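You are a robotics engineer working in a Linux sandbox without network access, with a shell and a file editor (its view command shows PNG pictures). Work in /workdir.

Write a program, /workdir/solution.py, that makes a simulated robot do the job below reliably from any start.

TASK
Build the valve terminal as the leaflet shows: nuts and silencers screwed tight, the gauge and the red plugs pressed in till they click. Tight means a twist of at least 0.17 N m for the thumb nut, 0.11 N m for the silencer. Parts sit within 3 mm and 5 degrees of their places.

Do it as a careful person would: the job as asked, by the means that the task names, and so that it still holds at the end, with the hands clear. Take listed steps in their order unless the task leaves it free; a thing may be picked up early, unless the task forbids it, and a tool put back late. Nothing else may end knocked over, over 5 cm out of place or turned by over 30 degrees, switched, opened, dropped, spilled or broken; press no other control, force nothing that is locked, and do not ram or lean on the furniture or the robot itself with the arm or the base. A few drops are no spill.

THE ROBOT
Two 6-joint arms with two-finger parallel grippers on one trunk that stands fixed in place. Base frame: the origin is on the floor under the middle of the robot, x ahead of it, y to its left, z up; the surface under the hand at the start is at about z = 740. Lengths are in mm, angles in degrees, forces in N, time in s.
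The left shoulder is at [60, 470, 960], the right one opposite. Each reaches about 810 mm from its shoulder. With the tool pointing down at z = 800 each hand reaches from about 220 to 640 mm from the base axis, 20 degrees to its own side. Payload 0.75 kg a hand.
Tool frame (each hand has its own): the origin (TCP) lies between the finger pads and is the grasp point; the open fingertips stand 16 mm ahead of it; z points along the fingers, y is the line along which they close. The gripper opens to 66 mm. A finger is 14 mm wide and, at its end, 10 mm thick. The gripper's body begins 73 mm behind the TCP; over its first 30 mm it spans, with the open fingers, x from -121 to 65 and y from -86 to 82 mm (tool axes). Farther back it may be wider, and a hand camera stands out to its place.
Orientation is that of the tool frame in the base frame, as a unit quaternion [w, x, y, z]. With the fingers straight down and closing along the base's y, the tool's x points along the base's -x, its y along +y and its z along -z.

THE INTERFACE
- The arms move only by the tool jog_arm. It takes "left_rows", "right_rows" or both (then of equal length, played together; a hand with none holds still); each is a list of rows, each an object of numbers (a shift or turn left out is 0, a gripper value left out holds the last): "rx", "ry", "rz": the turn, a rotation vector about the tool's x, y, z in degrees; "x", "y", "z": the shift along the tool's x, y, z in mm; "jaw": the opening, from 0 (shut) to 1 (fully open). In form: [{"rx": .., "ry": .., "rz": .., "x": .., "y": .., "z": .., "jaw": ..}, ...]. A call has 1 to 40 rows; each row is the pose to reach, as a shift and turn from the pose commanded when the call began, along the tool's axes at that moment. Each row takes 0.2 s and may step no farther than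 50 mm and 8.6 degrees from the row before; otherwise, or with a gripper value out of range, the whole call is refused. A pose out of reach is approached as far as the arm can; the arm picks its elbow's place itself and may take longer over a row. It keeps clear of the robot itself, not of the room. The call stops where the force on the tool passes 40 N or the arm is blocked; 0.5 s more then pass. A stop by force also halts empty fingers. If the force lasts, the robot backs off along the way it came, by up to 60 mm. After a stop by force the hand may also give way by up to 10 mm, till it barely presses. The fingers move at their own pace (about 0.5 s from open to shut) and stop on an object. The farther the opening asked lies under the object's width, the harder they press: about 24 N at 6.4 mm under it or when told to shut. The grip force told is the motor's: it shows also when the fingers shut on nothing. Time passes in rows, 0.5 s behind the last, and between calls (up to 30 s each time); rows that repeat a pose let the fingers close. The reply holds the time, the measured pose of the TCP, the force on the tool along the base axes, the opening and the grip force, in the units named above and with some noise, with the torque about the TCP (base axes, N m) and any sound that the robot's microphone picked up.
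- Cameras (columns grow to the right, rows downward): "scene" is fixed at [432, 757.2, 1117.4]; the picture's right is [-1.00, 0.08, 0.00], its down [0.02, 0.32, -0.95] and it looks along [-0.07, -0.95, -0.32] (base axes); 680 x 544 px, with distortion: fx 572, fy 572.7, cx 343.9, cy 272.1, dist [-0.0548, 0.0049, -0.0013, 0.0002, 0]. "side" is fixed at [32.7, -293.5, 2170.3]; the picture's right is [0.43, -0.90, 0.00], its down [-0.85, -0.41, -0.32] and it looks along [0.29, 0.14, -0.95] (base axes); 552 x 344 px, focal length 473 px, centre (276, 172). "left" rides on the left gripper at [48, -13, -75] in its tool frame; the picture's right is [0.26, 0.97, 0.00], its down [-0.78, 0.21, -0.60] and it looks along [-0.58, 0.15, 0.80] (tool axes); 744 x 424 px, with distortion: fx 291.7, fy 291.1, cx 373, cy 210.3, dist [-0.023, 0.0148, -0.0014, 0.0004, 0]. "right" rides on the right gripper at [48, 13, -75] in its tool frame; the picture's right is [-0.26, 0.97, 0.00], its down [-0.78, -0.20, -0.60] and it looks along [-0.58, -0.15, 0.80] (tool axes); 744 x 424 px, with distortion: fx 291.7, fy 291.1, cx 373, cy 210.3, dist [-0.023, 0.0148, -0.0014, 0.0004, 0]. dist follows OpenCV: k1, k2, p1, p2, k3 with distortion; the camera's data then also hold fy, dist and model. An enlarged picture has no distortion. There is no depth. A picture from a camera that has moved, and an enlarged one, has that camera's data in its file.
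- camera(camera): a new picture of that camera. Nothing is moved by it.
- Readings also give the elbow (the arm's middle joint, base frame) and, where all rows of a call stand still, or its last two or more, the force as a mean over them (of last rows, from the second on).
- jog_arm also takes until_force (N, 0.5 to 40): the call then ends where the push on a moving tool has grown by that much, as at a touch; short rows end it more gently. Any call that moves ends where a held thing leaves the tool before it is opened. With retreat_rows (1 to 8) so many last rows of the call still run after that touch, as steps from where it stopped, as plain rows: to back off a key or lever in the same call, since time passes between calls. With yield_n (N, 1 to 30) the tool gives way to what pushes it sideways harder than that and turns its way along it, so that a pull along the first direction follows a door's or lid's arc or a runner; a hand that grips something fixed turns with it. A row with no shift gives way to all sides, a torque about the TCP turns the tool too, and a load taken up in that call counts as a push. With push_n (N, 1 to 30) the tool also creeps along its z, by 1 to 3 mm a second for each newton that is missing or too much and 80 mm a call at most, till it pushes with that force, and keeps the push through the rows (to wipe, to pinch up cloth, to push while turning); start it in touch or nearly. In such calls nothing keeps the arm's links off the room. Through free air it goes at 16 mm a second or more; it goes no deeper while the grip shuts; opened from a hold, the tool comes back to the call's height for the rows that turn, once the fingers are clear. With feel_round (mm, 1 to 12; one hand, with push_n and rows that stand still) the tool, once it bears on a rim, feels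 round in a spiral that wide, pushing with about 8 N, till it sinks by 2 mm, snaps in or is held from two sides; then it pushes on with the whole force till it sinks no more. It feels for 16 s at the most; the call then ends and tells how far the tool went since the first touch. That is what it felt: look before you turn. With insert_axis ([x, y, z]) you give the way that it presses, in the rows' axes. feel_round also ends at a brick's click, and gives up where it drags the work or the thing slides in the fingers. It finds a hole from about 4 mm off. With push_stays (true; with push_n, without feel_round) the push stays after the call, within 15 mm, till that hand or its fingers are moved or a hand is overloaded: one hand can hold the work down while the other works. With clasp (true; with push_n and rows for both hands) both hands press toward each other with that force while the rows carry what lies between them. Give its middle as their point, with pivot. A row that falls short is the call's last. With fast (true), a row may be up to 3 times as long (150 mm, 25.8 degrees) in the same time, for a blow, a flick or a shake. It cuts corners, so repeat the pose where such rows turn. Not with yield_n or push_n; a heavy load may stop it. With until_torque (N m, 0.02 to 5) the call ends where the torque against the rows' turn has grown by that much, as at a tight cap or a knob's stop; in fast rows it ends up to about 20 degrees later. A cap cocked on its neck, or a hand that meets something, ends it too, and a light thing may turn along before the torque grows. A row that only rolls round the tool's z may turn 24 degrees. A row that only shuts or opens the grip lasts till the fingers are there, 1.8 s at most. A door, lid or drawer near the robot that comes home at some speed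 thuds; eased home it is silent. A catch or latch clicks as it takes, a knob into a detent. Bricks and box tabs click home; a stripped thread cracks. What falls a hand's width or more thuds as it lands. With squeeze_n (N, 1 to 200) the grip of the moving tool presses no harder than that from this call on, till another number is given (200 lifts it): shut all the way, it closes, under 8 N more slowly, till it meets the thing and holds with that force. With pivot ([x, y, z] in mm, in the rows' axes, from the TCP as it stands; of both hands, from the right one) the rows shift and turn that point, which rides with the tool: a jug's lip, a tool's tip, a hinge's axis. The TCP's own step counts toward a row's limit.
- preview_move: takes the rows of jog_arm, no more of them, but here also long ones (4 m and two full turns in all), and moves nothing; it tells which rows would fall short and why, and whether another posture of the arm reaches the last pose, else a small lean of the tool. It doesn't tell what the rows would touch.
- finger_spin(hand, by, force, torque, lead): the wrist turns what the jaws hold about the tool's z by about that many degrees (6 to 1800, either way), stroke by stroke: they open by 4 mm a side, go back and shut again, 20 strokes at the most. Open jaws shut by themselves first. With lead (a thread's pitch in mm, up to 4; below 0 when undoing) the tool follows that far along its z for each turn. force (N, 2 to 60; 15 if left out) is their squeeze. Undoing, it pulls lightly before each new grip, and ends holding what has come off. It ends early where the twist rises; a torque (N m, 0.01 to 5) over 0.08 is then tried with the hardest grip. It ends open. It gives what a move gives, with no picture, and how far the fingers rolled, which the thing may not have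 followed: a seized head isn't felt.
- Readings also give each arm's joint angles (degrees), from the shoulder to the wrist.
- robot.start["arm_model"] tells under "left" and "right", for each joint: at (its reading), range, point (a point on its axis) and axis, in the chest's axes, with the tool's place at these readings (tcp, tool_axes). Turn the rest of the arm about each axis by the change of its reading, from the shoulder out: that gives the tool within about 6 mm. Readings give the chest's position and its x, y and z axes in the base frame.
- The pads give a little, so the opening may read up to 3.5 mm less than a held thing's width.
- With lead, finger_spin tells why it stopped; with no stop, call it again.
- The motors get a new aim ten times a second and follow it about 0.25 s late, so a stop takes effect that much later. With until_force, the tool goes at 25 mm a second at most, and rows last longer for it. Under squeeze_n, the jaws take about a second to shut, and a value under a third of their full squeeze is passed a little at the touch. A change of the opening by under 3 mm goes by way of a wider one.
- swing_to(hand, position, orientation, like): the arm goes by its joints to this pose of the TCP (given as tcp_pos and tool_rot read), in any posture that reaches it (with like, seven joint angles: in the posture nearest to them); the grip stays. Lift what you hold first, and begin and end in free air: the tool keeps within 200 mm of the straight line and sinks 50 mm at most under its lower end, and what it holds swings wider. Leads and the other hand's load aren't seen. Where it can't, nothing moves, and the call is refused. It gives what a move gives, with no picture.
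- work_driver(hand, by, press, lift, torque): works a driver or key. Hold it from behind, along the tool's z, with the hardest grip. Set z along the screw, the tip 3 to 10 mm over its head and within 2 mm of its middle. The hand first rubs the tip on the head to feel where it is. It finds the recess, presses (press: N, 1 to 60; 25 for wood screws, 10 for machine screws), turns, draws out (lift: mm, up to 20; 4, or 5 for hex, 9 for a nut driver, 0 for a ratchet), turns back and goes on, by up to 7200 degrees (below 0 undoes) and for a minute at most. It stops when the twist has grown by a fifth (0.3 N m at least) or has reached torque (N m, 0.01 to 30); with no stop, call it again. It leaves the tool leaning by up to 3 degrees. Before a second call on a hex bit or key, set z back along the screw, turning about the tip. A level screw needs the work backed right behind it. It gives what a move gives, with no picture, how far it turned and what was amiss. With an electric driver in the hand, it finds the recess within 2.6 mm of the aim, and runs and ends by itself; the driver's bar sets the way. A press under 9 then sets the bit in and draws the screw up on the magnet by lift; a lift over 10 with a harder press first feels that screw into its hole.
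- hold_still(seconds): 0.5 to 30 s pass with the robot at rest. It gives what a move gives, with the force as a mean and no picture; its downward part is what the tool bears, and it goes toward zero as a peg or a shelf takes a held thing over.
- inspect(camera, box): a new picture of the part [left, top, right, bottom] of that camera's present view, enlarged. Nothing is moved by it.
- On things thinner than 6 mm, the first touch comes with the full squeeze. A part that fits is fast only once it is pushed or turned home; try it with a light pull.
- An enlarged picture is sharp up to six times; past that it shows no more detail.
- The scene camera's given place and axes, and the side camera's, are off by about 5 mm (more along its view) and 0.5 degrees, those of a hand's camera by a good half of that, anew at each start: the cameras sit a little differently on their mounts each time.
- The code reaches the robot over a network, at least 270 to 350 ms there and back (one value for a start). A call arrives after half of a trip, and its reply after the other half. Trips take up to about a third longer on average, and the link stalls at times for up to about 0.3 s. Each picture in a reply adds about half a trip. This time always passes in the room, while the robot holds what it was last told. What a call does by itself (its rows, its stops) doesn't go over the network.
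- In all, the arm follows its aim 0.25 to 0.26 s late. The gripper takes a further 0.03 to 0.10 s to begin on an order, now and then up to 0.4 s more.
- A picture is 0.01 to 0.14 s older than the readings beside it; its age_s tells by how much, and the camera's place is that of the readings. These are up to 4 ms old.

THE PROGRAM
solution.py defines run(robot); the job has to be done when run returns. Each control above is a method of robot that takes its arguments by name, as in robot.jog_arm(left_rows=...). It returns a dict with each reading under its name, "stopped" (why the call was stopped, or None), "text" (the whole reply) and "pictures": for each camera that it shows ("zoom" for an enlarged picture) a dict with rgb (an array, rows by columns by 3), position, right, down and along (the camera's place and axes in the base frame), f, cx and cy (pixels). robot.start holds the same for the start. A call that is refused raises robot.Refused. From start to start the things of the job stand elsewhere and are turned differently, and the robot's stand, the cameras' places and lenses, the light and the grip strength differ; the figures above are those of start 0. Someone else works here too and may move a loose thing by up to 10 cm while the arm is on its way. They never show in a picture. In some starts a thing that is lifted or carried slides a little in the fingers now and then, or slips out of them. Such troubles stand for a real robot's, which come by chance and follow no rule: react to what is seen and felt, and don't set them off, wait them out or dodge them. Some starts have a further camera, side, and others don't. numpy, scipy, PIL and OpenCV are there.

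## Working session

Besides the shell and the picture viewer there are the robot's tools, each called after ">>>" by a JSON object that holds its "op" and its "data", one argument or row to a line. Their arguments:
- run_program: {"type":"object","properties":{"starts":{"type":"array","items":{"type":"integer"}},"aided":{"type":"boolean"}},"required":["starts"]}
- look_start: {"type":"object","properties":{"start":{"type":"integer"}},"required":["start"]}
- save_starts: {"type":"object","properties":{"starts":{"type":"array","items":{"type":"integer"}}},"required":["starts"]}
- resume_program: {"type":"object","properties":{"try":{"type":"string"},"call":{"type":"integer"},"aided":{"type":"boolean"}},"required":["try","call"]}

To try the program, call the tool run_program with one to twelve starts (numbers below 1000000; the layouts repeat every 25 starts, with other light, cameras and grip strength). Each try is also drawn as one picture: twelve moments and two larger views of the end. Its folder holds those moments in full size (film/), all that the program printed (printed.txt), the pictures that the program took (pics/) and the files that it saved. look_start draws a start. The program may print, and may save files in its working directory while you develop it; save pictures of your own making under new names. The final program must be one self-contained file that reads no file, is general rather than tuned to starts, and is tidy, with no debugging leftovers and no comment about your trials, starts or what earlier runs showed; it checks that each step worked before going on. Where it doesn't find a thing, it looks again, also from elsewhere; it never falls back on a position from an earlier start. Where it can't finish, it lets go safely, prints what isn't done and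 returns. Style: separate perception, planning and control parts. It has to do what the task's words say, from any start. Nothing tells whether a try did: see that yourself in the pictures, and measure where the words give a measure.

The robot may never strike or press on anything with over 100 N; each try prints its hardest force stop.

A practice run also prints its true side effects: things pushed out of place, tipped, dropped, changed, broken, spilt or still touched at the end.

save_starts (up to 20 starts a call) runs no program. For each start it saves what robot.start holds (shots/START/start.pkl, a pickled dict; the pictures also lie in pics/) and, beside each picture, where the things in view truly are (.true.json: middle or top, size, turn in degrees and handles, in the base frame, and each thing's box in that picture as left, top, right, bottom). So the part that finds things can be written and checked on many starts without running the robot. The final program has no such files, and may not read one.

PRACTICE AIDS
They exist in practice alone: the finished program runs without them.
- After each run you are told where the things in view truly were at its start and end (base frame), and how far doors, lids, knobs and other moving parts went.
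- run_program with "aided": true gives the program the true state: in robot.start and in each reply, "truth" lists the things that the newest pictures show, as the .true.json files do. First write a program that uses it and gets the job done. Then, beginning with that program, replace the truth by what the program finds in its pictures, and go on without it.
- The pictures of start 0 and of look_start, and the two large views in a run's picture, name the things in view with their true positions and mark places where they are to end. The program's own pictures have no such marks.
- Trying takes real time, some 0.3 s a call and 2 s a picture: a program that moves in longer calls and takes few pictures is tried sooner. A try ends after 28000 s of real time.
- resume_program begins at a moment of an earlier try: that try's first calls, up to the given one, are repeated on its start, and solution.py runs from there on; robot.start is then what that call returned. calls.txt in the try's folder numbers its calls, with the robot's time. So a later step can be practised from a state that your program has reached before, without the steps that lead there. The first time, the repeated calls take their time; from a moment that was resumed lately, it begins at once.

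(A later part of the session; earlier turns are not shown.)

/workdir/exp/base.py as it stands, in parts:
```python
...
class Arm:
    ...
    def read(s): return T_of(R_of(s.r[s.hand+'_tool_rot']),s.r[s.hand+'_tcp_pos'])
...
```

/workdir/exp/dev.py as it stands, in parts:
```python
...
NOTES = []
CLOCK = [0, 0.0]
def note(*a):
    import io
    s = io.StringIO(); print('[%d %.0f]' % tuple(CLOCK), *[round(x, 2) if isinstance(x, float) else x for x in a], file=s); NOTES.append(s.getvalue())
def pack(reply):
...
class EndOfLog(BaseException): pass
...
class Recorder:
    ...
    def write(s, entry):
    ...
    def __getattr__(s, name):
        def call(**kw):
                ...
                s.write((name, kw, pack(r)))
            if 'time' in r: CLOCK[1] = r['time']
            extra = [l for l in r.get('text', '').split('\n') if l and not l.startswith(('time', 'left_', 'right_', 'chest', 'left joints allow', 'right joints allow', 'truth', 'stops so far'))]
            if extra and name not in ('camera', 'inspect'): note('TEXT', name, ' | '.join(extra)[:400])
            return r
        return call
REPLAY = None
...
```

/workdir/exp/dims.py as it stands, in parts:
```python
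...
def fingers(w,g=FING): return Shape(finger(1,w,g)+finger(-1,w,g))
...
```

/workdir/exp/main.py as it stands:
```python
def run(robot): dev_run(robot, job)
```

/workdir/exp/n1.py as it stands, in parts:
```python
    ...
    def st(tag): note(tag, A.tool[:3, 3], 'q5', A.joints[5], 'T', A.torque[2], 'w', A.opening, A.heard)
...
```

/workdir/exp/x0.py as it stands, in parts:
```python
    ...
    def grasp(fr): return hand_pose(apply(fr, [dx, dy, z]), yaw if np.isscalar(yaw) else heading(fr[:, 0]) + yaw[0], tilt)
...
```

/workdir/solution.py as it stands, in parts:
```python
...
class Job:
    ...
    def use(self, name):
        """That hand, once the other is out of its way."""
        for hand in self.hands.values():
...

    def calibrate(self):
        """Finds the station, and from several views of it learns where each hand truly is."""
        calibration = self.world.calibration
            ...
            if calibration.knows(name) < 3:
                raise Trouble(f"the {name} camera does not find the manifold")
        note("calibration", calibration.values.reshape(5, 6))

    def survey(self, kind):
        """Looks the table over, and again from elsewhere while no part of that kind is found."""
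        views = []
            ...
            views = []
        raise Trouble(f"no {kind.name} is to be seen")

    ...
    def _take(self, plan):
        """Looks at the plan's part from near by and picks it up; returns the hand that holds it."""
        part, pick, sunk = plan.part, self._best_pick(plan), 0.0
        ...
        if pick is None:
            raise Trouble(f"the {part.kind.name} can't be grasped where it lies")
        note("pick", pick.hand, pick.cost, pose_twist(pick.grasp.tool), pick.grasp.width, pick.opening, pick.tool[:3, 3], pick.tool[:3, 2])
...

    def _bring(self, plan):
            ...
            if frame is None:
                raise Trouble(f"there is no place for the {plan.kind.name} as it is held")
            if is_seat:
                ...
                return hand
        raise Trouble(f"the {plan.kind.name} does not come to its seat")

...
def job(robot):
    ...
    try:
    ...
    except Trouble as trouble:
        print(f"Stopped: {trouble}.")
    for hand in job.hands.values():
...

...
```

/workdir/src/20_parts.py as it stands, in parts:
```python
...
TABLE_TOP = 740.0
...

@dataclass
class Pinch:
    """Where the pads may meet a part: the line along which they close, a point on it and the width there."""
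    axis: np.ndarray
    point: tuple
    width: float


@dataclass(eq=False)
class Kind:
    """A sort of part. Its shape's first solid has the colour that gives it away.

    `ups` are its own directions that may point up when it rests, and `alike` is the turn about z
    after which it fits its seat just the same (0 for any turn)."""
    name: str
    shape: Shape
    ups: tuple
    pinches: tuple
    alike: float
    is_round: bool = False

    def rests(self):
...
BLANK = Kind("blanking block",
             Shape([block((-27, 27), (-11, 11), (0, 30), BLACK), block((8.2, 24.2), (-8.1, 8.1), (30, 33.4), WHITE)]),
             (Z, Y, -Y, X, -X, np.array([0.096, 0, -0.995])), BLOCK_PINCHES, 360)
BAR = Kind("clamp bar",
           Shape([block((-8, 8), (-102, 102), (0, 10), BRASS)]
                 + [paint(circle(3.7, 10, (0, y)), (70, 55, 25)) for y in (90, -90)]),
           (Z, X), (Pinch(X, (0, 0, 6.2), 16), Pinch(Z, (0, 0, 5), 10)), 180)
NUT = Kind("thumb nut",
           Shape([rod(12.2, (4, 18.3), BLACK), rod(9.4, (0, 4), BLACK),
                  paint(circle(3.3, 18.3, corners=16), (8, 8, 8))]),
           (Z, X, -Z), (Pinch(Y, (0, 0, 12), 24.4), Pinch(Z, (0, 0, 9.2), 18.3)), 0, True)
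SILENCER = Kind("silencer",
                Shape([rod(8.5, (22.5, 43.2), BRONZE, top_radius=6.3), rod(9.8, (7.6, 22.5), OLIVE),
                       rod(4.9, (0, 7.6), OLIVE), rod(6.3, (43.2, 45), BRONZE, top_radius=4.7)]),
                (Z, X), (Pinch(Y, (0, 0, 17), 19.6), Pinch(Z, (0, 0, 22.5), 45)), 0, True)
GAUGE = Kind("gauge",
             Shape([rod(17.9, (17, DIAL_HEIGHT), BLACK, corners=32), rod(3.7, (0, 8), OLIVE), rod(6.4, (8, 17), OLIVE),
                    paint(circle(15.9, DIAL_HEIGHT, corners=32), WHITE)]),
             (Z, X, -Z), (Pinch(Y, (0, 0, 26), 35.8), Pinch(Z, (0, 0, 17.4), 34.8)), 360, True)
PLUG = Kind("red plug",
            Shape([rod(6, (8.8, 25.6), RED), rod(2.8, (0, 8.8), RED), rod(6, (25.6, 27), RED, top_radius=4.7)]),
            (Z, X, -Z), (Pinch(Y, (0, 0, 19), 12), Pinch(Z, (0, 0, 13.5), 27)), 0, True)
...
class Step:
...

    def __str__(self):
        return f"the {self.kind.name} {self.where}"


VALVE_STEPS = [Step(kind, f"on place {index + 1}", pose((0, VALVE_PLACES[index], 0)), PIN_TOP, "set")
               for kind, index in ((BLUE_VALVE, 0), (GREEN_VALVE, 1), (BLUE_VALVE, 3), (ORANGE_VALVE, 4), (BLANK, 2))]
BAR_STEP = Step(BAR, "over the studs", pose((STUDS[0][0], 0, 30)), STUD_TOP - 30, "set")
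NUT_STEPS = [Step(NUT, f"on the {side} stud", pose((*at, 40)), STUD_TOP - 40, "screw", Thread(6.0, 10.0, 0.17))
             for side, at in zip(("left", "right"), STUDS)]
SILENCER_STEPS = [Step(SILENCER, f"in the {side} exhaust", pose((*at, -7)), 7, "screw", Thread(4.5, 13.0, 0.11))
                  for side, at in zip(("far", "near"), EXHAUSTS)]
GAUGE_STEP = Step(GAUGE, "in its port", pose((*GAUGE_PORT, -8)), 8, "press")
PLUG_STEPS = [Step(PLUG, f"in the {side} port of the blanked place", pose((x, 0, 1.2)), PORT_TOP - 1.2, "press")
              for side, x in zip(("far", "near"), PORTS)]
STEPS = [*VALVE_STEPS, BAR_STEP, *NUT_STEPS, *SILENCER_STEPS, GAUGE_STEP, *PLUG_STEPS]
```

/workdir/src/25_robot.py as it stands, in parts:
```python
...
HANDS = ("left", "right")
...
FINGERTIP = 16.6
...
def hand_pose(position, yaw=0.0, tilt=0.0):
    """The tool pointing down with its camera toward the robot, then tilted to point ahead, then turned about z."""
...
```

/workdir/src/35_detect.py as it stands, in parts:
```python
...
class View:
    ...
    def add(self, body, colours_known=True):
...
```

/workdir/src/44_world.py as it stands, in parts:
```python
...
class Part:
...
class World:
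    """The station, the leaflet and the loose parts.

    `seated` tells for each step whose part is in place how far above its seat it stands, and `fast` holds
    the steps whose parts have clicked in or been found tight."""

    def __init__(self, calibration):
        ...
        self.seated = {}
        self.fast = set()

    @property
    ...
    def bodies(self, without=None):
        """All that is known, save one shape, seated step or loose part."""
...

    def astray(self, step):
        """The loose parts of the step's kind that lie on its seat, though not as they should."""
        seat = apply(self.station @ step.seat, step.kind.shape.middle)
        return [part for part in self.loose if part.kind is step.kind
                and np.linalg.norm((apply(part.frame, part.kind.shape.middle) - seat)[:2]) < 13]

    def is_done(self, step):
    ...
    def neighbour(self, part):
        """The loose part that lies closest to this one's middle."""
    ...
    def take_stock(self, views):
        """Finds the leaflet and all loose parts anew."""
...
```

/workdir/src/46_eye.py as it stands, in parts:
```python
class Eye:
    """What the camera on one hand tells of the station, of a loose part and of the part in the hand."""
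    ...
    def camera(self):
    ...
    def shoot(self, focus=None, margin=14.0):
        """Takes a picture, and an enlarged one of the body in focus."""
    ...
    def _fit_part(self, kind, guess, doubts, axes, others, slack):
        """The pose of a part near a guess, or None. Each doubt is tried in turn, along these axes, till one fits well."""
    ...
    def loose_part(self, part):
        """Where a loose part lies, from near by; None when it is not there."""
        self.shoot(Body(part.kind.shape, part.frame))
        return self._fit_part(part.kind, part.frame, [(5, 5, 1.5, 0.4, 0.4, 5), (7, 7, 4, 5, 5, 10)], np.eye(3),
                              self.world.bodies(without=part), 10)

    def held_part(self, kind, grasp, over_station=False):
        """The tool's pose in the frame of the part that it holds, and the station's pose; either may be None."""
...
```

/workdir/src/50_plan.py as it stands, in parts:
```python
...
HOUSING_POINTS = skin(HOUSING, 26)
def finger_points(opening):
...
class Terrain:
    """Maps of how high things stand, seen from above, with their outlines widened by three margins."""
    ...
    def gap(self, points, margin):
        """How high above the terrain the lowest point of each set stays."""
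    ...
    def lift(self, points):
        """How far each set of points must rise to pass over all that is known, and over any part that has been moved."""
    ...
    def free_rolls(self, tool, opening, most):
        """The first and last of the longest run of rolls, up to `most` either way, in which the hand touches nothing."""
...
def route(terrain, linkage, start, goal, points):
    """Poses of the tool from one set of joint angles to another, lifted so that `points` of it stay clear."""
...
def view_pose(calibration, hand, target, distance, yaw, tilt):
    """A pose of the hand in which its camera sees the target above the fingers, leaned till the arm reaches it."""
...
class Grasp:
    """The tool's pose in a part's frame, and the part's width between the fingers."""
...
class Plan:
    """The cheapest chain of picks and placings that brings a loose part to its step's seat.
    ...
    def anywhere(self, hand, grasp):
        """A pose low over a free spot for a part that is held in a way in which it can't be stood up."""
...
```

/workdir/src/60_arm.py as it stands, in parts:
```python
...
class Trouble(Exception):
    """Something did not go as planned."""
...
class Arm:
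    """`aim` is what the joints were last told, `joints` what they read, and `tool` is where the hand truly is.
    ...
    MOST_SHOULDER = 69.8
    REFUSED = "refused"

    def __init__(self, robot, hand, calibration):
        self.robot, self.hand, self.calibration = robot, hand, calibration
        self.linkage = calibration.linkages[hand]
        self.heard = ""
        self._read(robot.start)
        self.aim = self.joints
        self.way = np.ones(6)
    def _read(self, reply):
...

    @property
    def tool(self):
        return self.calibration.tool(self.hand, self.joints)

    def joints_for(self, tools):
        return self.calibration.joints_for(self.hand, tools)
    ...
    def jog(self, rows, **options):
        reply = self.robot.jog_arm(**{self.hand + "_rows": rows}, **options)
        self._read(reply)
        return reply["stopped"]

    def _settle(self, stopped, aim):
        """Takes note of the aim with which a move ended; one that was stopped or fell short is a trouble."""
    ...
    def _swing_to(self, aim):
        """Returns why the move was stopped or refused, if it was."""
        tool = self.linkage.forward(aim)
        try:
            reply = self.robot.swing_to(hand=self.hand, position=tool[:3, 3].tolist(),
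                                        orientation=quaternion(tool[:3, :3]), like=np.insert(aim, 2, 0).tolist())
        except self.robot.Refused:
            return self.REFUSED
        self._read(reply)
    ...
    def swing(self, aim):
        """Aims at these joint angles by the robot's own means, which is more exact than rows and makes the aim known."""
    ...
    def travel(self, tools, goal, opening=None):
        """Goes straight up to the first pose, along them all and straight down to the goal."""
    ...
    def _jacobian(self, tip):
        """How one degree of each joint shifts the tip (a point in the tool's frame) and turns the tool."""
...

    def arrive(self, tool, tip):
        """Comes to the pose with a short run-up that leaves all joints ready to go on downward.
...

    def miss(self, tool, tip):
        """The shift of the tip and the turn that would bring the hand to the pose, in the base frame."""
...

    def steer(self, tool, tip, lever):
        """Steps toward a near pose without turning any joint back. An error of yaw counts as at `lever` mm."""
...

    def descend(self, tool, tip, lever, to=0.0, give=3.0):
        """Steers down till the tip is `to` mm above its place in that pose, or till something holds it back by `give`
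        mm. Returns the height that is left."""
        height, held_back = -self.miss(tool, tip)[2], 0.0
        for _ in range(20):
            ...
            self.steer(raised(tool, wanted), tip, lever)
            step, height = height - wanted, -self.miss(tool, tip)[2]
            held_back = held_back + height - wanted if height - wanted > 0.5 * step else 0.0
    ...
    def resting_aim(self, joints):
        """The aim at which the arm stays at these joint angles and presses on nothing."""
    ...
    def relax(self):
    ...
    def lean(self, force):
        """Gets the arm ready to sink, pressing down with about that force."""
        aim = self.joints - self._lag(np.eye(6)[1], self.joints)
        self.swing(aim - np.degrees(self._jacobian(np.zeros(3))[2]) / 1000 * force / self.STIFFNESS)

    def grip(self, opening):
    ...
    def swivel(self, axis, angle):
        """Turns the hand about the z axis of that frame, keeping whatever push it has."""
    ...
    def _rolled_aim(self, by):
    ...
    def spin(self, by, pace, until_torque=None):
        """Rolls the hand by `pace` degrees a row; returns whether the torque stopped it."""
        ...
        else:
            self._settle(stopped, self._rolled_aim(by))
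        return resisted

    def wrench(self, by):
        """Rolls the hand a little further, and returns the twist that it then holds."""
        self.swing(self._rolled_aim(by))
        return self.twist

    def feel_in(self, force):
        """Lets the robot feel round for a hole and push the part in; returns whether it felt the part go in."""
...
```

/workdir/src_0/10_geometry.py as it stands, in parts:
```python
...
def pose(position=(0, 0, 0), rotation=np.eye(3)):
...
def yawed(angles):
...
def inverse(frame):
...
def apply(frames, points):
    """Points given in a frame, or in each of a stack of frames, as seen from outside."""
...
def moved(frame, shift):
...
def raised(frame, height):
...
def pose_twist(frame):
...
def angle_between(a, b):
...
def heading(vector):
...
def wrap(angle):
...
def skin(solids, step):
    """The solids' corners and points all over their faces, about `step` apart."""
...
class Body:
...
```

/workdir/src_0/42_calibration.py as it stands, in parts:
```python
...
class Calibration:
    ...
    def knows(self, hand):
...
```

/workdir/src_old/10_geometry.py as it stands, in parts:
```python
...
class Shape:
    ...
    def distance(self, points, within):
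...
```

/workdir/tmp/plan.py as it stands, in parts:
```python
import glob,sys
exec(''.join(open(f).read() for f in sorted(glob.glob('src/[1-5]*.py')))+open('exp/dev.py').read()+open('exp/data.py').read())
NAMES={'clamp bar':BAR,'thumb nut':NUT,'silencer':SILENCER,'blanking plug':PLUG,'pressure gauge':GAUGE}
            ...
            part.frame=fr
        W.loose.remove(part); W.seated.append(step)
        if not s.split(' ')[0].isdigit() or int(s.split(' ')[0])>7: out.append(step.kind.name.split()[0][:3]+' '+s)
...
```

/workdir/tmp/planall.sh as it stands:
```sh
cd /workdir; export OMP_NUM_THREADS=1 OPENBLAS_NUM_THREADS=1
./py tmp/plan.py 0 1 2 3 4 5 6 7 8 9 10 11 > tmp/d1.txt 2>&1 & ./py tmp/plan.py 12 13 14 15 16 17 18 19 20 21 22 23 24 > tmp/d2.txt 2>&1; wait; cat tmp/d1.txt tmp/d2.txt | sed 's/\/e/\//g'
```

```bash
cd /workdir && cat > src/70_skills.py <<'E'


# ======================================================================================
# Control: what one hand does with its camera's help
# ======================================================================================

class Hand:
    """`part` is what the hand carries, by `grasp`; meanwhile it is not among the world's loose parts."""

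    PARKING = {"left": hand_pose((330, 420, 1030)), "right": hand_pose((330, -480, 1030))}
    SEAT_VIEWS = ((190, 15, -10), (200, 60, -5), (210, -25, -15))
    OFFSETS = ((0, 0, 0), (0, 0, 0), (0.9, 0, 0), (-0.9, 0, 0), (0, 0.9, 0), (0, -0.9, 0))
    PUSHES = (12.0, 20.0)
    FIRST_STROKE = 150.0

    def __init__(self, robot, name, world):
        self.name, self.world = name, world
        self.arm = Arm(robot, name, world.calibration)
        self.eye = Eye(robot, self.arm, world)
        self.part, self.grasp = None, None

    @property
    def load(self):
        return Body(self.part.kind.shape, self.arm.tool @ inverse(self.grasp.tool))

    @property
    def tip(self):
        """The held part's foot in the tool's frame."""
        return inverse(self.grasp.tool)[:3, 3]

    @property
    def lever(self):
        return 0.0 if self.part.kind.is_round else self.part.kind.shape.radius * 0.7

    def _outline(self, opening):
        points = [finger_points(opening), HOUSING_POINTS]
        if self.part is not None:
            points.append(apply(inverse(self.grasp.tool), skin(self.part.kind.shape.solids, 10)))
        return np.concatenate(points)

    def move_to(self, tool, opening=None, stay_clear=False):
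        """Goes to the pose over all that is known, or to a clear pose straight above it."""
        arm, offsets = self.arm, self.world.calibration.offsets(self.name)
        terrain = Terrain(self.world.bodies())
        points = self._outline(max(arm.opening, opening or 0))
        if stay_clear:
            tool = raised(tool, max(terrain.lift(apply(tool, points)), 0))
        arm.travel(route(terrain, arm.linkage, arm.joints + offsets, arm.joints_for(tool) + offsets, points),
                   tool, opening)

    def rise(self):
        self.move_to(raised(self.arm.tool, 30), stay_clear=True)

    def park(self):
        if np.linalg.norm(self.arm.miss(self.PARKING[self.name])[:3]) > 60:
            self.move_to(self.PARKING[self.name])

    def look_at(self, part, pick):
        """Where the part lies, as seen on the way to that pick."""
        self.move_to(pick.tool @ pose((0, 0, -60)), FULL_OPENING, stay_clear=True)
        frame = self.eye.loose_part(part)
        if frame is None:
            raise Trouble(f"the {part.kind.name} is not where it was")
        return frame

    def reach(self, tool, opening):
        """Brings the open fingers to that pose from above."""
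        above = 6 - Terrain(self.world.bodies()).gap(apply(tool, finger_points(opening)), Terrain.WIDE)
        self.move_to(raised(tool, above), opening)
        self.lower(tool, above)

    def lower(self, tool, above):
        self.arm.arrive(raised(tool, above))
        if self.arm.descend(tool) > 4:
            raise Trouble(f"the {self.name} fingers met something on their way down")
        self.arm.relax()

    def pick_up(self, part, pick, tool):
        """Shuts the fingers on the part with the hand at `tool`, lifts it and sees how it is held."""
        arm = self.arm
        self.reach(tool, pick.opening)
        miss = inverse(tool) @ arm.tool
        arm.grip(0)
        note("gripped", arm.opening, pick.grasp.width, pose_twist(miss))
        if not -4.5 < arm.opening - pick.grasp.width < (9 if pick.opening == FULL_OPENING else 2.5):
            arm.grip(pick.opening)
            raise Trouble(f"the fingers did not shut on the {part.kind.name} as they should")
        self.world.loose.remove(part)
        self.part, self.grasp = part, Grasp(pick.grasp.tool @ pose(miss[:3, 3] * [1, 0, 1]), pick.grasp.width)
        self.rise()
        self.eye.shoot_load(self.load)
        self._confirm_grasp()

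    def _renew_grasp(self):
        """Takes the grasp from the last pictures; returns whether they show the part in the fingers."""
        frame = self.eye.held_part(self.part.kind, self.load.frame) if self.arm.opening > self.grasp.width - 5 else None
        if frame is not None:
            note("held", pose_twist(inverse(self.grasp.tool) @ inverse(frame) @ self.arm.tool))
            self.grasp = Grasp(inverse(frame) @ self.arm.tool, self.grasp.width)
        return frame is not None

    def _confirm_grasp(self):
        if not self._renew_grasp():
            raise Trouble(f"the {self.part.kind.name} does not show in the fingers")

    def let_go(self, room):
        """Takes the load off what the fingers hold, opens them by that much and rises clear."""
        self.arm.relax()
        self.arm.grip(self.arm.opening + 1 + room)
        self.rise()

    def set_down(self, frame):
        """Lowers the held part onto a free spot till it touches; from higher up when it can't be seen well."""
        self.move_to(frame @ self.grasp.tool, stay_clear=True)
        self.eye.shoot_load(self.load)
        doubt = 5 if self._renew_grasp() else 15
        tool = frame @ self.grasp.tool
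        self.move_to(raised(tool, 2 * doubt + 4))
        self.arm.arrive(raised(tool, 2 * doubt), self.tip)
        note("set down", self.arm.descend(tool, self.tip, self.lever, to=-doubt, give=1.5))
        self.part.frame = self.load.frame
        self.world.loose.append(self.part)
        self.part = None
        self.let_go(Plan.PICK_ROOM)

    def get_free(self):
        """Puts aside what the hand carries, and leaves it open and clear of all."""
        if self.part is not None and self.arm.opening > 4:
            self.rise()
            plan = Plan(self.world, self.part, None)
            frame, _ = plan.place(self.name, self.grasp)
            self.set_down(plan.anywhere(self.name, self.grasp) if frame is None else frame)
        self.part = None
        if self.arm.is_squeezing:
            self.let_go(Plan.SEAT_ROOM)

    def install(self, step, seat):
        """Brings the held part into that pose in the station, or onto its thread there, and lets go."""
        enter = {"set": self._set, "press": self._press, "screw": self._start_thread}[step.fixing]
        if step.thread:
            strokes = Strokes.plan(self.world, self.name, step)
            roll = self.arm.roll_for(self.world.station @ seat @ self.grasp.tool)
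            seat = seat @ yawed(roll - max(min(roll, strokes.last - self.FIRST_STROKE), strokes.first))
        for offset in self.OFFSETS:
            if enter(step, self._line_up(step, moved(seat, offset))):
                break
        else:
            raise Trouble(f"the {step.kind.name} does not go in")
        axis, self.part = self.load.frame, None
        self.world.seated[step] = step.start_height
        if step.thread:
            angle = min(strokes.last - self.arm.roll, self.FIRST_STROKE)
            self.arm.lean(Screwing.PRESS)
            self.arm.swivel(pose(axis[:3, 3]), -angle)
            self.world.seated[step] -= step.thread.pitch * angle / 360
            note("first stroke", angle, strokes.first, strokes.last, self.arm.twist)
        self.let_go(Plan.SEAT_ROOM)
        if step.fixing == "press" and self.arm.has_clicked:
            self.world.fast.add(step)

    def _line_up(self, step, seat):
        """Brings the part close over the way into its seat; returns the hand's pose at which it would be home."""
        arm = self.arm
        self.move_to(raised(self.world.station @ seat @ self.grasp.tool, step.entry), stay_clear=True)
        station = self.eye.station_past(self.load)
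        self._confirm_grasp()
        tool = station @ seat @ self.grasp.tool
        arm.arrive(raised(tool, arm.height_over(tool, self.tip) - 4), self.tip)
        arm.descend(tool, self.tip, self.lever, to=step.entry + 7)
        return self.eye.station_past(self.load) @ seat @ self.grasp.tool

    def _set(self, step, tool):
        """Lowers the part over its pins or studs; returns whether it went all the way."""
        for to, give, highest in ((step.entry - 4, 2.5, step.entry - 2.5), (-2, 6, 2.5)):
            height = self.arm.descend(tool, self.tip, self.lever, to, give)
            note("set", to, height, self.arm.miss(tool, self.tip))
            if height > highest:
                return False
        return True

    def _press(self, step, tool):
        """Presses the part into its port; returns whether it clicked."""
        self.arm.heard = ""
        height = self.arm.descend(tool, self.tip, self.lever, to=step.entry - 3, give=1.5)
        note("press", height, self.arm.miss(tool, self.tip))
        for force in self.PUSHES:
            if not self.arm.has_clicked:
                self.arm.feel_in(force)
                note("pressed", force, self.arm.miss(tool, self.tip), self.arm.heard)
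        return self.arm.has_clicked

    def _start_thread(self, step, tool):
        """Lowers the part till it bears on its thread; returns whether it got there."""
        length = step.thread.length
        height = self.arm.descend(tool, self.tip, self.lever, to=length - 1, give=2)
        note("thread", height, self.arm.miss(tool, self.tip))
        sank = self.arm.feel_in(self.PUSHES[0])
        note("felt", sank, self.arm.miss(tool, self.tip))
        return self.arm.height_over(tool, self.tip) < length + (3.5 if sank else 0.35 * (step.entry - length))

    def check_seat(self, step):
        """Looks at the step's seat, from elsewhere too if need be, and notes in the world what is there."""
        world, sightings = self.world, []
        world.expect_seated(step)
        for view in self.SEAT_VIEWS:
            target = apply(world.station @ step.seat, (0, 0, 20))
            self.move_to(view_pose(world.calibration, self.name, target, *view), FULL_OPENING, stay_clear=True)
            offset = self.eye.seated_part(step)
            note("check", step, world.seated[step], None if offset is None else pose_twist(offset))
            if offset is not None and step.sits_right(offset) and (step.fixing != "press" or step in world.fast):
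                world.seated[step] = max(offset[2, 3], 0.0)
                return
            sightings += [] if offset is None else [offset]
        if step not in world.fast or len(sightings) > 1:
            world.unseat(step, sightings[-1] if sightings else None)


# ======================================================================================
# Control: screwing
# ======================================================================================

class Screwing:
    """Turns a part that sits on its thread, stroke by stroke, with the hand upright over it."""

    PRESS = 1.5
    RESISTANCE = 0.1
    WAITING_HEIGHT = 1.3
    EASING = 120.0

    def __init__(self, hand, step):
        self.hand, self.arm, self.world, self.step = hand, hand.arm, hand.world, step
        self.strokes = Strokes.plan(self.world, hand.name, step)
        self.height = self.world.seated[step]
        self.per_mm = 360 / step.thread.pitch
        self.has_hold = False

    def _count(self, begin):
        """Takes note of the turn since the wrist was at that roll."""
        self.height -= (self.arm.roll - begin) / self.per_mm
        self.world.seated[self.step] = max(self.height, 0.0)

    def _take_hold(self, roll):
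        """Shuts the fingers on the part anew, with the wrist at that roll."""
        arm, strokes = self.arm, self.strokes
        tool = raised(strokes.tool, self.world.seated[self.step]) @ yawed(roll)
        if self.has_hold:
            arm.relax()
            arm.grip(strokes.opening)
            arm.swing(arm.resting_aim(arm.joints_for(tool)))
            note("back", arm.miss(tool), arm.twist)
            if not -1.5 < arm.height_over(tool) < 2.5 or np.hypot(*arm.miss(tool)[:2]) > 2.5:
                self.hand.lower(tool, 9)
        else:
            self.hand.reach(tool, strokes.opening)
        arm.grip(0)
        note("hold", arm.miss(tool), arm.opening)
        self.has_hold = True
        if not -4 < arm.opening - self.step.kind.pinches[0].width < 2:
            raise Trouble(f"the fingers did not shut on {self.step} as they should")
        if self.height > self.step.thread.length - 1:
            arm.lean(self.PRESS)

    def _make_room(self, angle):
        """Takes a new hold unless the present one can be turned onward by that angle."""
        if not self.has_hold or self.strokes.last - self.arm.roll < angle:
            self._take_hold(self.strokes.first)

    def _turn_down(self, to):
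        """Turns the part down to that height, slowly near its seat; returns whether it resisted before."""
        while (self.height - to) * self.per_mm > 10:
            self._make_room(20)
            begin, free = self.arm.roll, (self.height - 0.8) * self.per_mm
            most, pace = (free, 22) if free > 30 else (225, 6)
            angle = min(most, (self.height - to) * self.per_mm, self.strokes.last - begin)
            resisted = self.arm.spin(angle, pace, self.RESISTANCE)
            self._count(begin)
            note("spin", angle, pace, self.arm.roll - begin, resisted, self.height, self.arm.twist, self.arm.miss(raised(self.strokes.tool, self.height))[:3], self.arm.opening)
            if resisted:
                return True
        return False

    def _wrench(self):
        """Turns on in small steps till the part has held its twist thrice; returns the twists that it held."""
        self._make_room(30)
        begin, twists = self.arm.roll, np.zeros(0)
        while len(twists) < 5 and np.sum(twists > 1.1 * self.step.thread.twist) < 3:
            twists = np.r_[twists, self.arm.wrench(6)]
        self._count(begin)
        note("wrench", twists, self.arm.friction, self.arm.roll - begin, self.arm.miss(raised(self.strokes.tool, self.height))[:3], self.arm.opening, self.arm.heard)
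        self.arm.relax()
        return twists

    def tighten(self):
        """Turns the part home; returns whether it then held the twist that counts as tight."""
        twist, slips = self.step.thread.twist, 0
        while slips < 3 and self._turn_down(-2.0):
            twists = self._wrench()
            if np.sum(twists > 1.1 * twist) >= 2:
                return True
            slips += np.median(twists) > 0.5 * twist
        return False

    def run_near(self):
        """Turns the part down till it stands a little above its seat."""
        for _ in range(5):
            if not self._turn_down(self.WAITING_HEIGHT):
                return

    def run_home_and_ease(self):
        """Turns the part home and a little way back."""
        self.tighten()
        self.height, angle = 0.0, self.EASING
        while angle > 10:
            if self.arm.roll - self.strokes.first < 20:
                self._take_hold(min(self.strokes.first + angle + 5, self.strokes.last))
            begin = self.arm.roll
            self.arm.spin(max(-angle, self.strokes.first - begin), 12)
            self._count(begin)
            angle -= begin - self.arm.roll
E
cat > src/80_job.py <<'E'


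# ======================================================================================
# The job
# ======================================================================================

class Job:
    """`doubtful` are the seats to look at after a trouble, and `is_stale` tells that loose parts may have moved."""

    STATION_VIEWS = ((340, 20, 0), (240, 70, 10), (230, -30, -10), (230, 45, 30), (200, 110, 0),
                     (300, -10, 15), (280, 90, -10), (260, 0, -15), (320, 45, 10))
    TABLE_VIEWS = {"left": ((350, 150, 0, -20), (400, 150, 0, -10), (450, 300, -30, -20)),
                   "right": ((250, 0, 0, -10), (400, -225, 60, -10), (400, -300, 0, -20), (400, -375, 60, -20),
                             (500, -375, 60, -20), (350, -525, 0, -20))}
    VIEW_CHANGES = ((0, 0, 0, 0), (-30, 40, -45, 12), (30, -40, 40, 8))
    ATTEMPTS, MOST_STOPS = 7, 4

    def __init__(self, robot):
        self.world = World(Calibration(robot.start))
        self.hands = {name: Hand(robot, name, self.world) for name in HANDS}
        self.doubtful = []
        self.is_stale = True

    def _use(self, name):
        """That hand, once the other is out of its way."""
        for hand in self.hands.values():
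            if hand.name != name:
                hand.park()
        return self.hands[name]

    def _use_nearer(self, step):
        seat = (self.world.station @ step.seat)[:3, 3]
        return self._use(min(HANDS, key=lambda name: np.linalg.norm(self.hands[name].arm.linkage.shoulder - seat)))

    def _calibrate(self):
        """Finds the station, and from several views of it learns where each hand truly is."""
        calibration = self.world.calibration
        for hand in self.hands.values():
            hand.arm.swing(hand.arm.joints_for(Hand.PARKING[hand.name]))
        for name in HANDS[::-1]:
            hand = self._use(name)
            for view in self.STATION_VIEWS:
                target = apply(self.world.station, (-30 if calibration.sightings else -60, 0, 0))
                hand.move_to(view_pose(calibration, name, target, *view), FULL_OPENING)
                hand.eye.shoot()
                hand.eye.station()
                if calibration.knows(name) == 5:
                    break
            if calibration.knows(name) < 3:
                raise Trouble(f"the {name} camera does not find the manifold")
        note("calibration", calibration.values.reshape(5, 6))

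    def _survey(self, kind):
        """Looks the table over, and again from elsewhere while no part of that kind is found."""
        for change in self.VIEW_CHANGES:
            views = []
            for name, places in self.TABLE_VIEWS.items():
                hand = self._use(name)
                for x, y, yaw, tilt in np.add(places, change):
                    hand.move_to(hand_pose((x, y, 1010), yaw, tilt), FULL_OPENING)
                    views.append(hand.eye.view())
            self.world.take_stock(views)
            note("stock", [(part.kind.name, *apply(part.frame, part.kind.shape.middle).round().tolist()) for part in self.world.loose])
            if self.world.loose_of(kind):
                self.is_stale = False
                return
        raise Trouble(f"no {kind.name} is to be seen")

    def _best_pick(self, plan):
        return plan.pick({name: hand.arm.tool for name, hand in self.hands.items()})

    def _take(self, plan):
        """Looks at the plan's part from near by and picks it up; returns the hand that holds it."""
        part, pick, sunk = plan.part, self._best_pick(plan), 0.0
        for _ in range(3):
            if pick is None:
                break
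            frame = self._use(pick.hand).look_at(part, pick)
            sunk = min(0.0, apply(frame, part.kind.shape.corners)[:, 2].min() - TABLE_TOP)
            note("seen", part.kind.name, pose_twist(inverse(part.frame) @ frame), sunk)
            part.frame, before = raised(frame, -sunk), pick
            pick = self._best_pick(plan)
            if pick is not None and pick.hand == before.hand and angle_between(pick.tool[:3, 0], before.tool[:3, 0]) < 35:
                break
        if pick is None:
            raise Trouble(f"the {part.kind.name} can't be grasped where it lies")
        note("pick", pick.hand, pick.cost, pose_twist(pick.grasp.tool), pick.grasp.width, pick.opening, pick.tool[:3, 3], pick.tool[:3, 2])
        hand = self._use(pick.hand)
        hand.pick_up(part, pick, raised(pick.tool, sunk))
        return hand

    def _bring(self, plan):
        """Moves the plan's part to where the plan ends, by way of stops if need be."""
        for _ in range(self.MOST_STOPS + 1):
            hand = self._take(plan)
            frame, is_seat = plan.place(hand.name, hand.grasp)
            if frame is None:
                raise Trouble(f"there is no place for the {plan.kind.name} as it is held")
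            if is_seat:
                self.doubtful = [plan.step] + ([] if BAR_STEP in self.world.seated else list(self.world.seated))
                hand.install(plan.step, inverse(plan.station) @ frame)
                return self._check(plan.step, hand)
            hand.set_down(frame)
            if plan.step is None:
                return
        raise Trouble(f"the {plan.kind.name} does not come to its seat")

    def _fill(self, step):
        """Brings the handiest part into the step's seat; a neighbour that bars all grasps is first put aside."""
        world = self.world
        if not world.astray(step) and (self.is_stale or not world.loose_of(step.kind)):
            self._survey(step.kind)
        plans = [Plan(world, part, step) for part in world.astray(step) or world.loose_of(step.kind)]
        costs = [getattr(self._best_pick(plan), "cost", np.inf) for plan in plans]
        plan = plans[int(np.argmin(costs))]
        if np.isinf(min(costs)):
            self._bring(Plan(world, world.neighbour(plan.part), None, away_from=plan.part))
            plan = Plan(world, plan.part, step)
        self._bring(plan)
        note("DONE", step)

    def _check(self, step, hand=None):
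        """Makes sure by a look that the step's part sits right."""
        (hand or self._use_nearer(step)).check_seat(step)
        if step not in self.world.seated:
            self.doubtful = [other for other in self.doubtful if other is not step]
            raise Trouble(f"{step} does not sit right")
        self.doubtful = []

    def _turn(self, step, work):
        """Does one piece of screwing on the step's part, lets go and looks at it; returns what the work does."""
        hand, self.doubtful = self._use_nearer(step), [step]
        result = work(Screwing(hand, step))
        hand.let_go(Strokes.ROOM)
        self._check(step, hand)
        return result

    def _tighten(self, step):
        world = self.world
        if step in world.turned_home:
            return
        is_tight = self._turn(step, Screwing.tighten)
        if world.seated[step] > 1.8:
            raise Trouble(f"{step} has not come down to its seat")
        world.turned_home.add(step)
        if is_tight:
            world.fast.add(step)
        note("TIGHT", step, is_tight)

    def _clamp(self):
        """Tightens the nuts only when both are nearly home, since one alone would lever the bar up."""
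        first, second = NUT_STEPS
        if first not in self.world.turned_home:
            for _ in range(3):
                if self.world.seated[first] > Screwing.WAITING_HEIGHT + 0.7:
                    self._turn(first, Screwing.run_near)
            self._turn(second, Screwing.run_home_and_ease)
        self._tighten(first)
        self._tighten(second)

    def _complete(self, step):
        """Does what is left to do of the step."""
        if step not in self.world.seated:
            self._fill(step)
        if step is NUT_STEPS[-1]:
            self._clamp()
        elif step in SILENCER_STEPS:
            self._tighten(step)

    def _review(self):
        """After a trouble: empties the hands, and finds out what is in the seats that they have been at."""
        self.is_stale = True
        for hand in self.hands.values():
            hand.get_free()
        while self.doubtful:
            self._use_nearer(self.doubtful[0]).check_seat(self.doubtful[0])
            del self.doubtful[0]

    def _insist(self, step, then_check):
        """Completes all steps up to this one and looks at some earlier ones again, starting afresh after any trouble."""
        for attempt in range(self.ATTEMPTS):
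            try:
                if attempt:
                    self._review()
                for due in STEPS[:STEPS.index(step) + 1]:
                    self._complete(due)
                for earlier in then_check:
                    self._check(earlier)
                return
            except Trouble as trouble:
                print(f"Trouble with {step}: {trouble}.")
                note("TROUBLE", step, trouble)
        raise Trouble(f"{self.ATTEMPTS} attempts at {step} have failed")

    def build(self):
        self._calibrate()
        checks = {VALVE_STEPS[-1]: VALVE_STEPS[:-1], PLUG_STEPS[-1]: [GAUGE_STEP, PLUG_STEPS[0]]}
        for step in STEPS:
            self._insist(step, checks.get(step, ()))

    def finish(self):
        """Leaves the hands empty and clear, and tells what isn't done."""
        for hand in sorted(self.hands.values(), key=lambda hand: hand.part is None):
            for _ in range(3):
                try:
                    hand.get_free()
                    hand.park()
                    break
                except Trouble as trouble:
                    print(f"Trouble while clearing up: {trouble}.")
        for step in STEPS:
            if not self.world.is_done(step):
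                print(f"Not done: {step}" + (" is in place but was not found fast." if step in self.world.seated else "."))
        if all(map(self.world.is_done, STEPS)):
            print("The valve terminal is built.")


def job(robot):
    job = Job(robot)
    try:
        job.build()
    except Trouble as trouble:
        print(f"Stopped: {trouble}.")
    job.finish()
E
python3 - <<'E'
import re
def sub(path, old, new, count=1):
    s=open(path).read()
    assert s.count(old)>=1, (path, old)
    open(path,'w').write(s.replace(old,new) if count==0 else s.replace(old,new,count))
sub('src/20_parts.py','''    def __str__(self):
        return f"the {self.kind.name} {self.where}"
''','''    def __str__(self):
        return f"the {self.kind.name} {self.where}"

    @property
    def start_height(self):
        """How far above its seat the part stands once it has been brought there."""
        return self.thread.length if self.thread else 0.0

    def sits_right(self, offset):
        """Whether a part with this pose in the seat's frame is in its seat, or on the thread to it."""
        alike = self.kind.alike
        skew = (heading(offset[:, 0]) + alike / 2) % alike - alike / 2 if alike else 0.0
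        return (np.hypot(*offset[:2, 3]) < 2.5 and offset[2, 3] < self.start_height + 2
                and angle_between(offset[:3, 2], Z) < 4.5 and abs(skew) < 4.5)
''')
sub('src/44_world.py','''    `seated` tells for each step whose part is in place how far above its seat it stands, and `fast` holds
    the steps whose parts have clicked in or been found tight."""''','''    `seated` tells for each step whose part is in place how far above its seat it stands. `turned_home` holds the
    steps whose parts have been screwed down, and `fast` those whose parts have clicked in or been found tight."""''')
sub('src/44_world.py','''        self.fast = set()
''','''        self.turned_home = set()
        self.fast = set()
''')
sub('src/44_world.py','''    def astray(self, step):
        """The loose parts of the step's kind that lie on its seat, though not as they should."""
        seat = apply(self.station @ step.seat, step.kind.shape.middle)
        return [part for part in self.loose if part.kind is step.kind
                and np.linalg.norm((apply(part.frame, part.kind.shape.middle) - seat)[:2]) < 13]
''','''    def loose_of(self, kind):
        return [part for part in self.loose if part.kind is kind]

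    def astray(self, step):
        """The loose parts of the step's kind that lie on its seat, though not as they should."""
        seat = apply(self.station @ step.seat, step.kind.shape.middle)
        return [part for part in self.loose_of(step.kind)
                if np.linalg.norm((apply(part.frame, part.kind.shape.middle) - seat)[:2]) < 13]

    def expect_seated(self, step):
        """Takes the step's part to be in place till a look tells otherwise."""
        self.loose = [part for part in self.loose if part not in self.astray(step)]
        self.seated.setdefault(step, step.start_height)

    def unseat(self, step, offset):
        """The step's part is not in place: it lies at that pose in the seat's frame, or (None) somewhere else."""
        del self.seated[step]
        self.turned_home.discard(step)
        self.fast.discard(step)
        if offset is not None:
            self.loose.append(Part(step.kind, self.station @ step.seat @ offset))
''')
s=open('src/46_eye.py').read()
i=s.index('    def held_part(')
s=s[:i]+'''    def shoot_load(self, load):
        self.shoot(load, margin=18)

    def station_past(self, load):
        """The station's pose in new pictures of the held part, or else the pose that is known."""
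        in_tool = inverse(self.arm.tool) @ load.frame
        self.shoot_load(load)
        station = self.station([Body(load.shape, self.arm.tool @ in_tool)])
        return self.world.station if station is None else station

    def held_part(self, kind, guess):
        """Where the last pictures show the part in the hand; None when they don't."""
        tool = self.arm.tool
        doubts = [(1.5, 0.7, 0.7 if kind.is_round else 1.5, 0.7, 2, 2), (5, 1.5, 5, 2, 10, 6)]
        frame = self._fit_part(kind, guess, doubts, tool[:3, :3], self.world.bodies(), 3)
        if frame is not None and kind is NUT:
            # Its sides merge with the black fingers, so the picture gives its direction but not its distance.
            middle, expected = (apply(place, kind.shape.middle) for place in (frame, guess))
            ray = middle - self.camera[:3, 3]
            frame = moved(frame, ray * ((expected - middle) @ tool[:3, 2]) / (ray @ tool[:3, 2]))
        note_truth("held", kind, frame, self)
        return frame

    def seated_part(self, step):
        """The pose of the step's part in the frame of its seat; None when it isn't near where it should be."""
        place = raised(step.seat, self.world.seated[step])
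        self.shoot(Body(step.kind.shape, self.world.station @ place))
        station = self.station()
        station = self.world.station if station is None else station
        doubts = [(0.4, 0.4, 2, 1.5, 1.5, 1.5), (4, 4, 6, 8, 8, 8)]
        frame = self._fit_part(step.kind, station @ place, doubts, np.eye(3), self.world.bodies(without=step), 3)
        note_truth("seat", step.kind, frame, self)
        return None if frame is None else inverse(station @ step.seat) @ frame
'''
s=s.replace('''        return self._fit_part(part.kind, part.frame, [(5, 5, 1.5, 0.4, 0.4, 5), (7, 7, 4, 5, 5, 10)], np.eye(3),
                              self.world.bodies(without=part), 10)
''','''        frame = self._fit_part(part.kind, part.frame, [(5, 5, 1.5, 0.4, 0.4, 5), (7, 7, 4, 5, 5, 10)], np.eye(3),
                               self.world.bodies(without=part), 10)
        note_truth("loose", part.kind, frame, self)
        return frame
''')
open('src/46_eye.py','w').write(s)
open('src/50_plan.py','a').write('''

@dataclass
class Strokes:
    """How a hand screws a part: its pose when the part is home and the wrist unrolled, and its free range of roll."""
    tool: np.ndarray
    opening: float
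    first: float
    last: float

    ROOM, MOST_ROLL = 14.0, 162.0

    @classmethod
    def plan(cls, world, hand, step):
        calibration = world.calibration
        tool = hand_pose(apply(world.station @ step.seat, (0, 0, step.thread.hold + FINGERTIP)))
        tool = tool @ yawed(-calibration.joints_for(hand, tool)[5] * calibration.linkages[hand].sense[5])
        opening, terrain = step.kind.pinches[0].width + cls.ROOM, Terrain(world.bodies(without=step))
        runs = [terrain.free_rolls(raised(tool, -spare), opening + 2.5 * spare, cls.MOST_ROLL) for spare in (2, 1, 0, -2)]
        return cls(tool, opening, *next((run for run in runs if run[1] - run[0] > 60), (-45.0, 45.0)))
''')
p='src/60_arm.py'
sub(p,'''    REFUSED = "refused"
''','''    REFUSED = "refused"
    CENTRE = np.zeros(3)
''')
sub(p,'''        self.heard = ""
        self._read''','''        self.heard = ""
        self.free_twists = [0.07] * 3
        self._read''')
sub(p,'''    @property
    def twist(self):
        """The torque against tightening, the wrist's own friction included."""
        return -self.torque @ self.tool[:3, 2]
''','''    def roll_for(self, tool):
        return self.joints_for(tool)[5] * self.linkage.sense[5]

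    @property
    def twist(self):
        """The torque against tightening, the wrist's own friction included."""
        return -self.torque @ self.tool[:3, 2]

    @property
    def friction(self):
        """The twist that shows when the wrist rolls against nothing."""
        return float(np.clip(np.median(self.free_twists), 0.04, 0.15))

    @property
    def has_clicked(self):
        """Whether a part has been heard to snap in, and not to pop out since."""
        return self.heard.rfind("snap") > self.heard.rfind("pop")
''')
sub(p,'''        reply = self.robot.jog_arm(**{self.hand + "_rows": rows}, **options)
        self._read(reply)
''','''        """Returns why the move was stopped or refused, if it was."""
        try:
            reply = self.robot.jog_arm(**{self.hand + "_rows": rows}, **options)
        except self.robot.Refused:
            return self.REFUSED
        self._read(reply)
''')
sub(p,'def arrive(self, tool, tip):','def arrive(self, tool, tip=CENTRE):')
sub(p,'def miss(self, tool, tip):','def miss(self, tool, tip=CENTRE):')
sub(p,'''    def steer(self, tool, tip, lever):''','''    def height_over(self, tool, tip=CENTRE):
        return -self.miss(tool, tip)[2]

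    def steer(self, tool, tip, lever):''')
sub(p,'def descend(self, tool, tip, lever, to=0.0, give=3.0):','def descend(self, tool, tip=CENTRE, lever=20.0, to=0.0, give=3.0):')
sub(p,'height, held_back = -self.miss(tool, tip)[2], 0.0','height, held_back = self.height_over(tool, tip), 0.0')
sub(p,'step, height = height - wanted, -self.miss(tool, tip)[2]','step, height = height - wanted, self.height_over(tool, tip)')
sub(p,'self._jacobian(np.zeros(3))[2]','self._jacobian(self.CENTRE)[2]')
sub(p,'''            self._settle(stopped, self._rolled_aim(by))
        return resisted''','''            self._settle(stopped, self._rolled_aim(by))
            self.free_twists += [self.twist] * (by > 0)
        return resisted''')
sub(p,'''        """Rolls the hand a little further, and returns the twist that it then holds."""
        self.swing(self._rolled_aim(by))
        return self.twist''','''        """Rolls the hand a little further, and returns the twist that it then puts on what it holds."""
        self.swing(self._rolled_aim(by))
        return self.twist - self.friction''')
sub('tmp/plan.py','W.seated.append(step)','W.seated[step]=0')
sub('tmp/plan.py',"""        W.loose.remove(part);""","""        if step.thread:
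            h=min(HANDS,key=lambda h:np.linalg.norm(W.calibration.linkages[h].shoulder-(W.station@step.seat)[:3,3])); W.loose.remove(part); st=Strokes.plan(W,h,step); W.loose.append(part)
            if st.last-st.first<320: out.append('win%s %d..%d'%(step.where.split()[2],st.first,st.last))
        W.loose.remove(part);""")
sub('exp/dev.py',"""            if 'time' in r: CLOCK[1] = r['time']
""","""            if 'time' in r: CLOCK[1] = r['time']
            if name == 'camera': TRUTH[:] = r.get('truth') or []
            if name == 'inspect': TRUTH.extend(r.get('truth') or [])
            if CLOCK[1] > TIME_CAP[0]: print('time cap'); raise EndOfLog()
""")
sub('exp/dev.py',"CLOCK = [0, 0.0]\n","CLOCK = [0, 0.0]\nTRUTH = []\nTIME_CAP = [1e9]\n")
open('exp/dev.py','a').write('''def note_truth(tag, kind, frame, eye):
    names = {BAR: 'clamp bar', NUT: 'thumb nut', SILENCER: 'silencer', PLUG: 'blanking plug', GAUGE: 'pressure gauge', BLANK: 'blanking block'}
    items = [t for t in TRUTH if t['name'] == names.get(kind, 'solenoid valve')]
    if frame is None: note('truth', tag, kind.name, 'unseen', [(t['centre'], t['yaw'], t['tilt']) for t in items][:3])
    elif items:
        middle = apply(frame, kind.shape.middle); t = min(items, key=lambda t: np.linalg.norm(middle - t['centre']))
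        note('truth', tag, eye.hand, kind.name, middle - t['centre'], 'yaw', wrap(heading(frame[:, 0]) - t['yaw'] - 90), 'tilt', angle_between(frame[:3, 2], Z), t['tilt'], t['centre'], t['yaw'])
''')
E
cat > exp/cfg.py <<'E'
Job.ATTEMPTS = 4
TIME_CAP[0] = 3300
E
./mk exp/cfg.py && echo ok; (bash tmp/planall.sh > tmp/planall.txt 2>&1 &)
```

```text
ok
```

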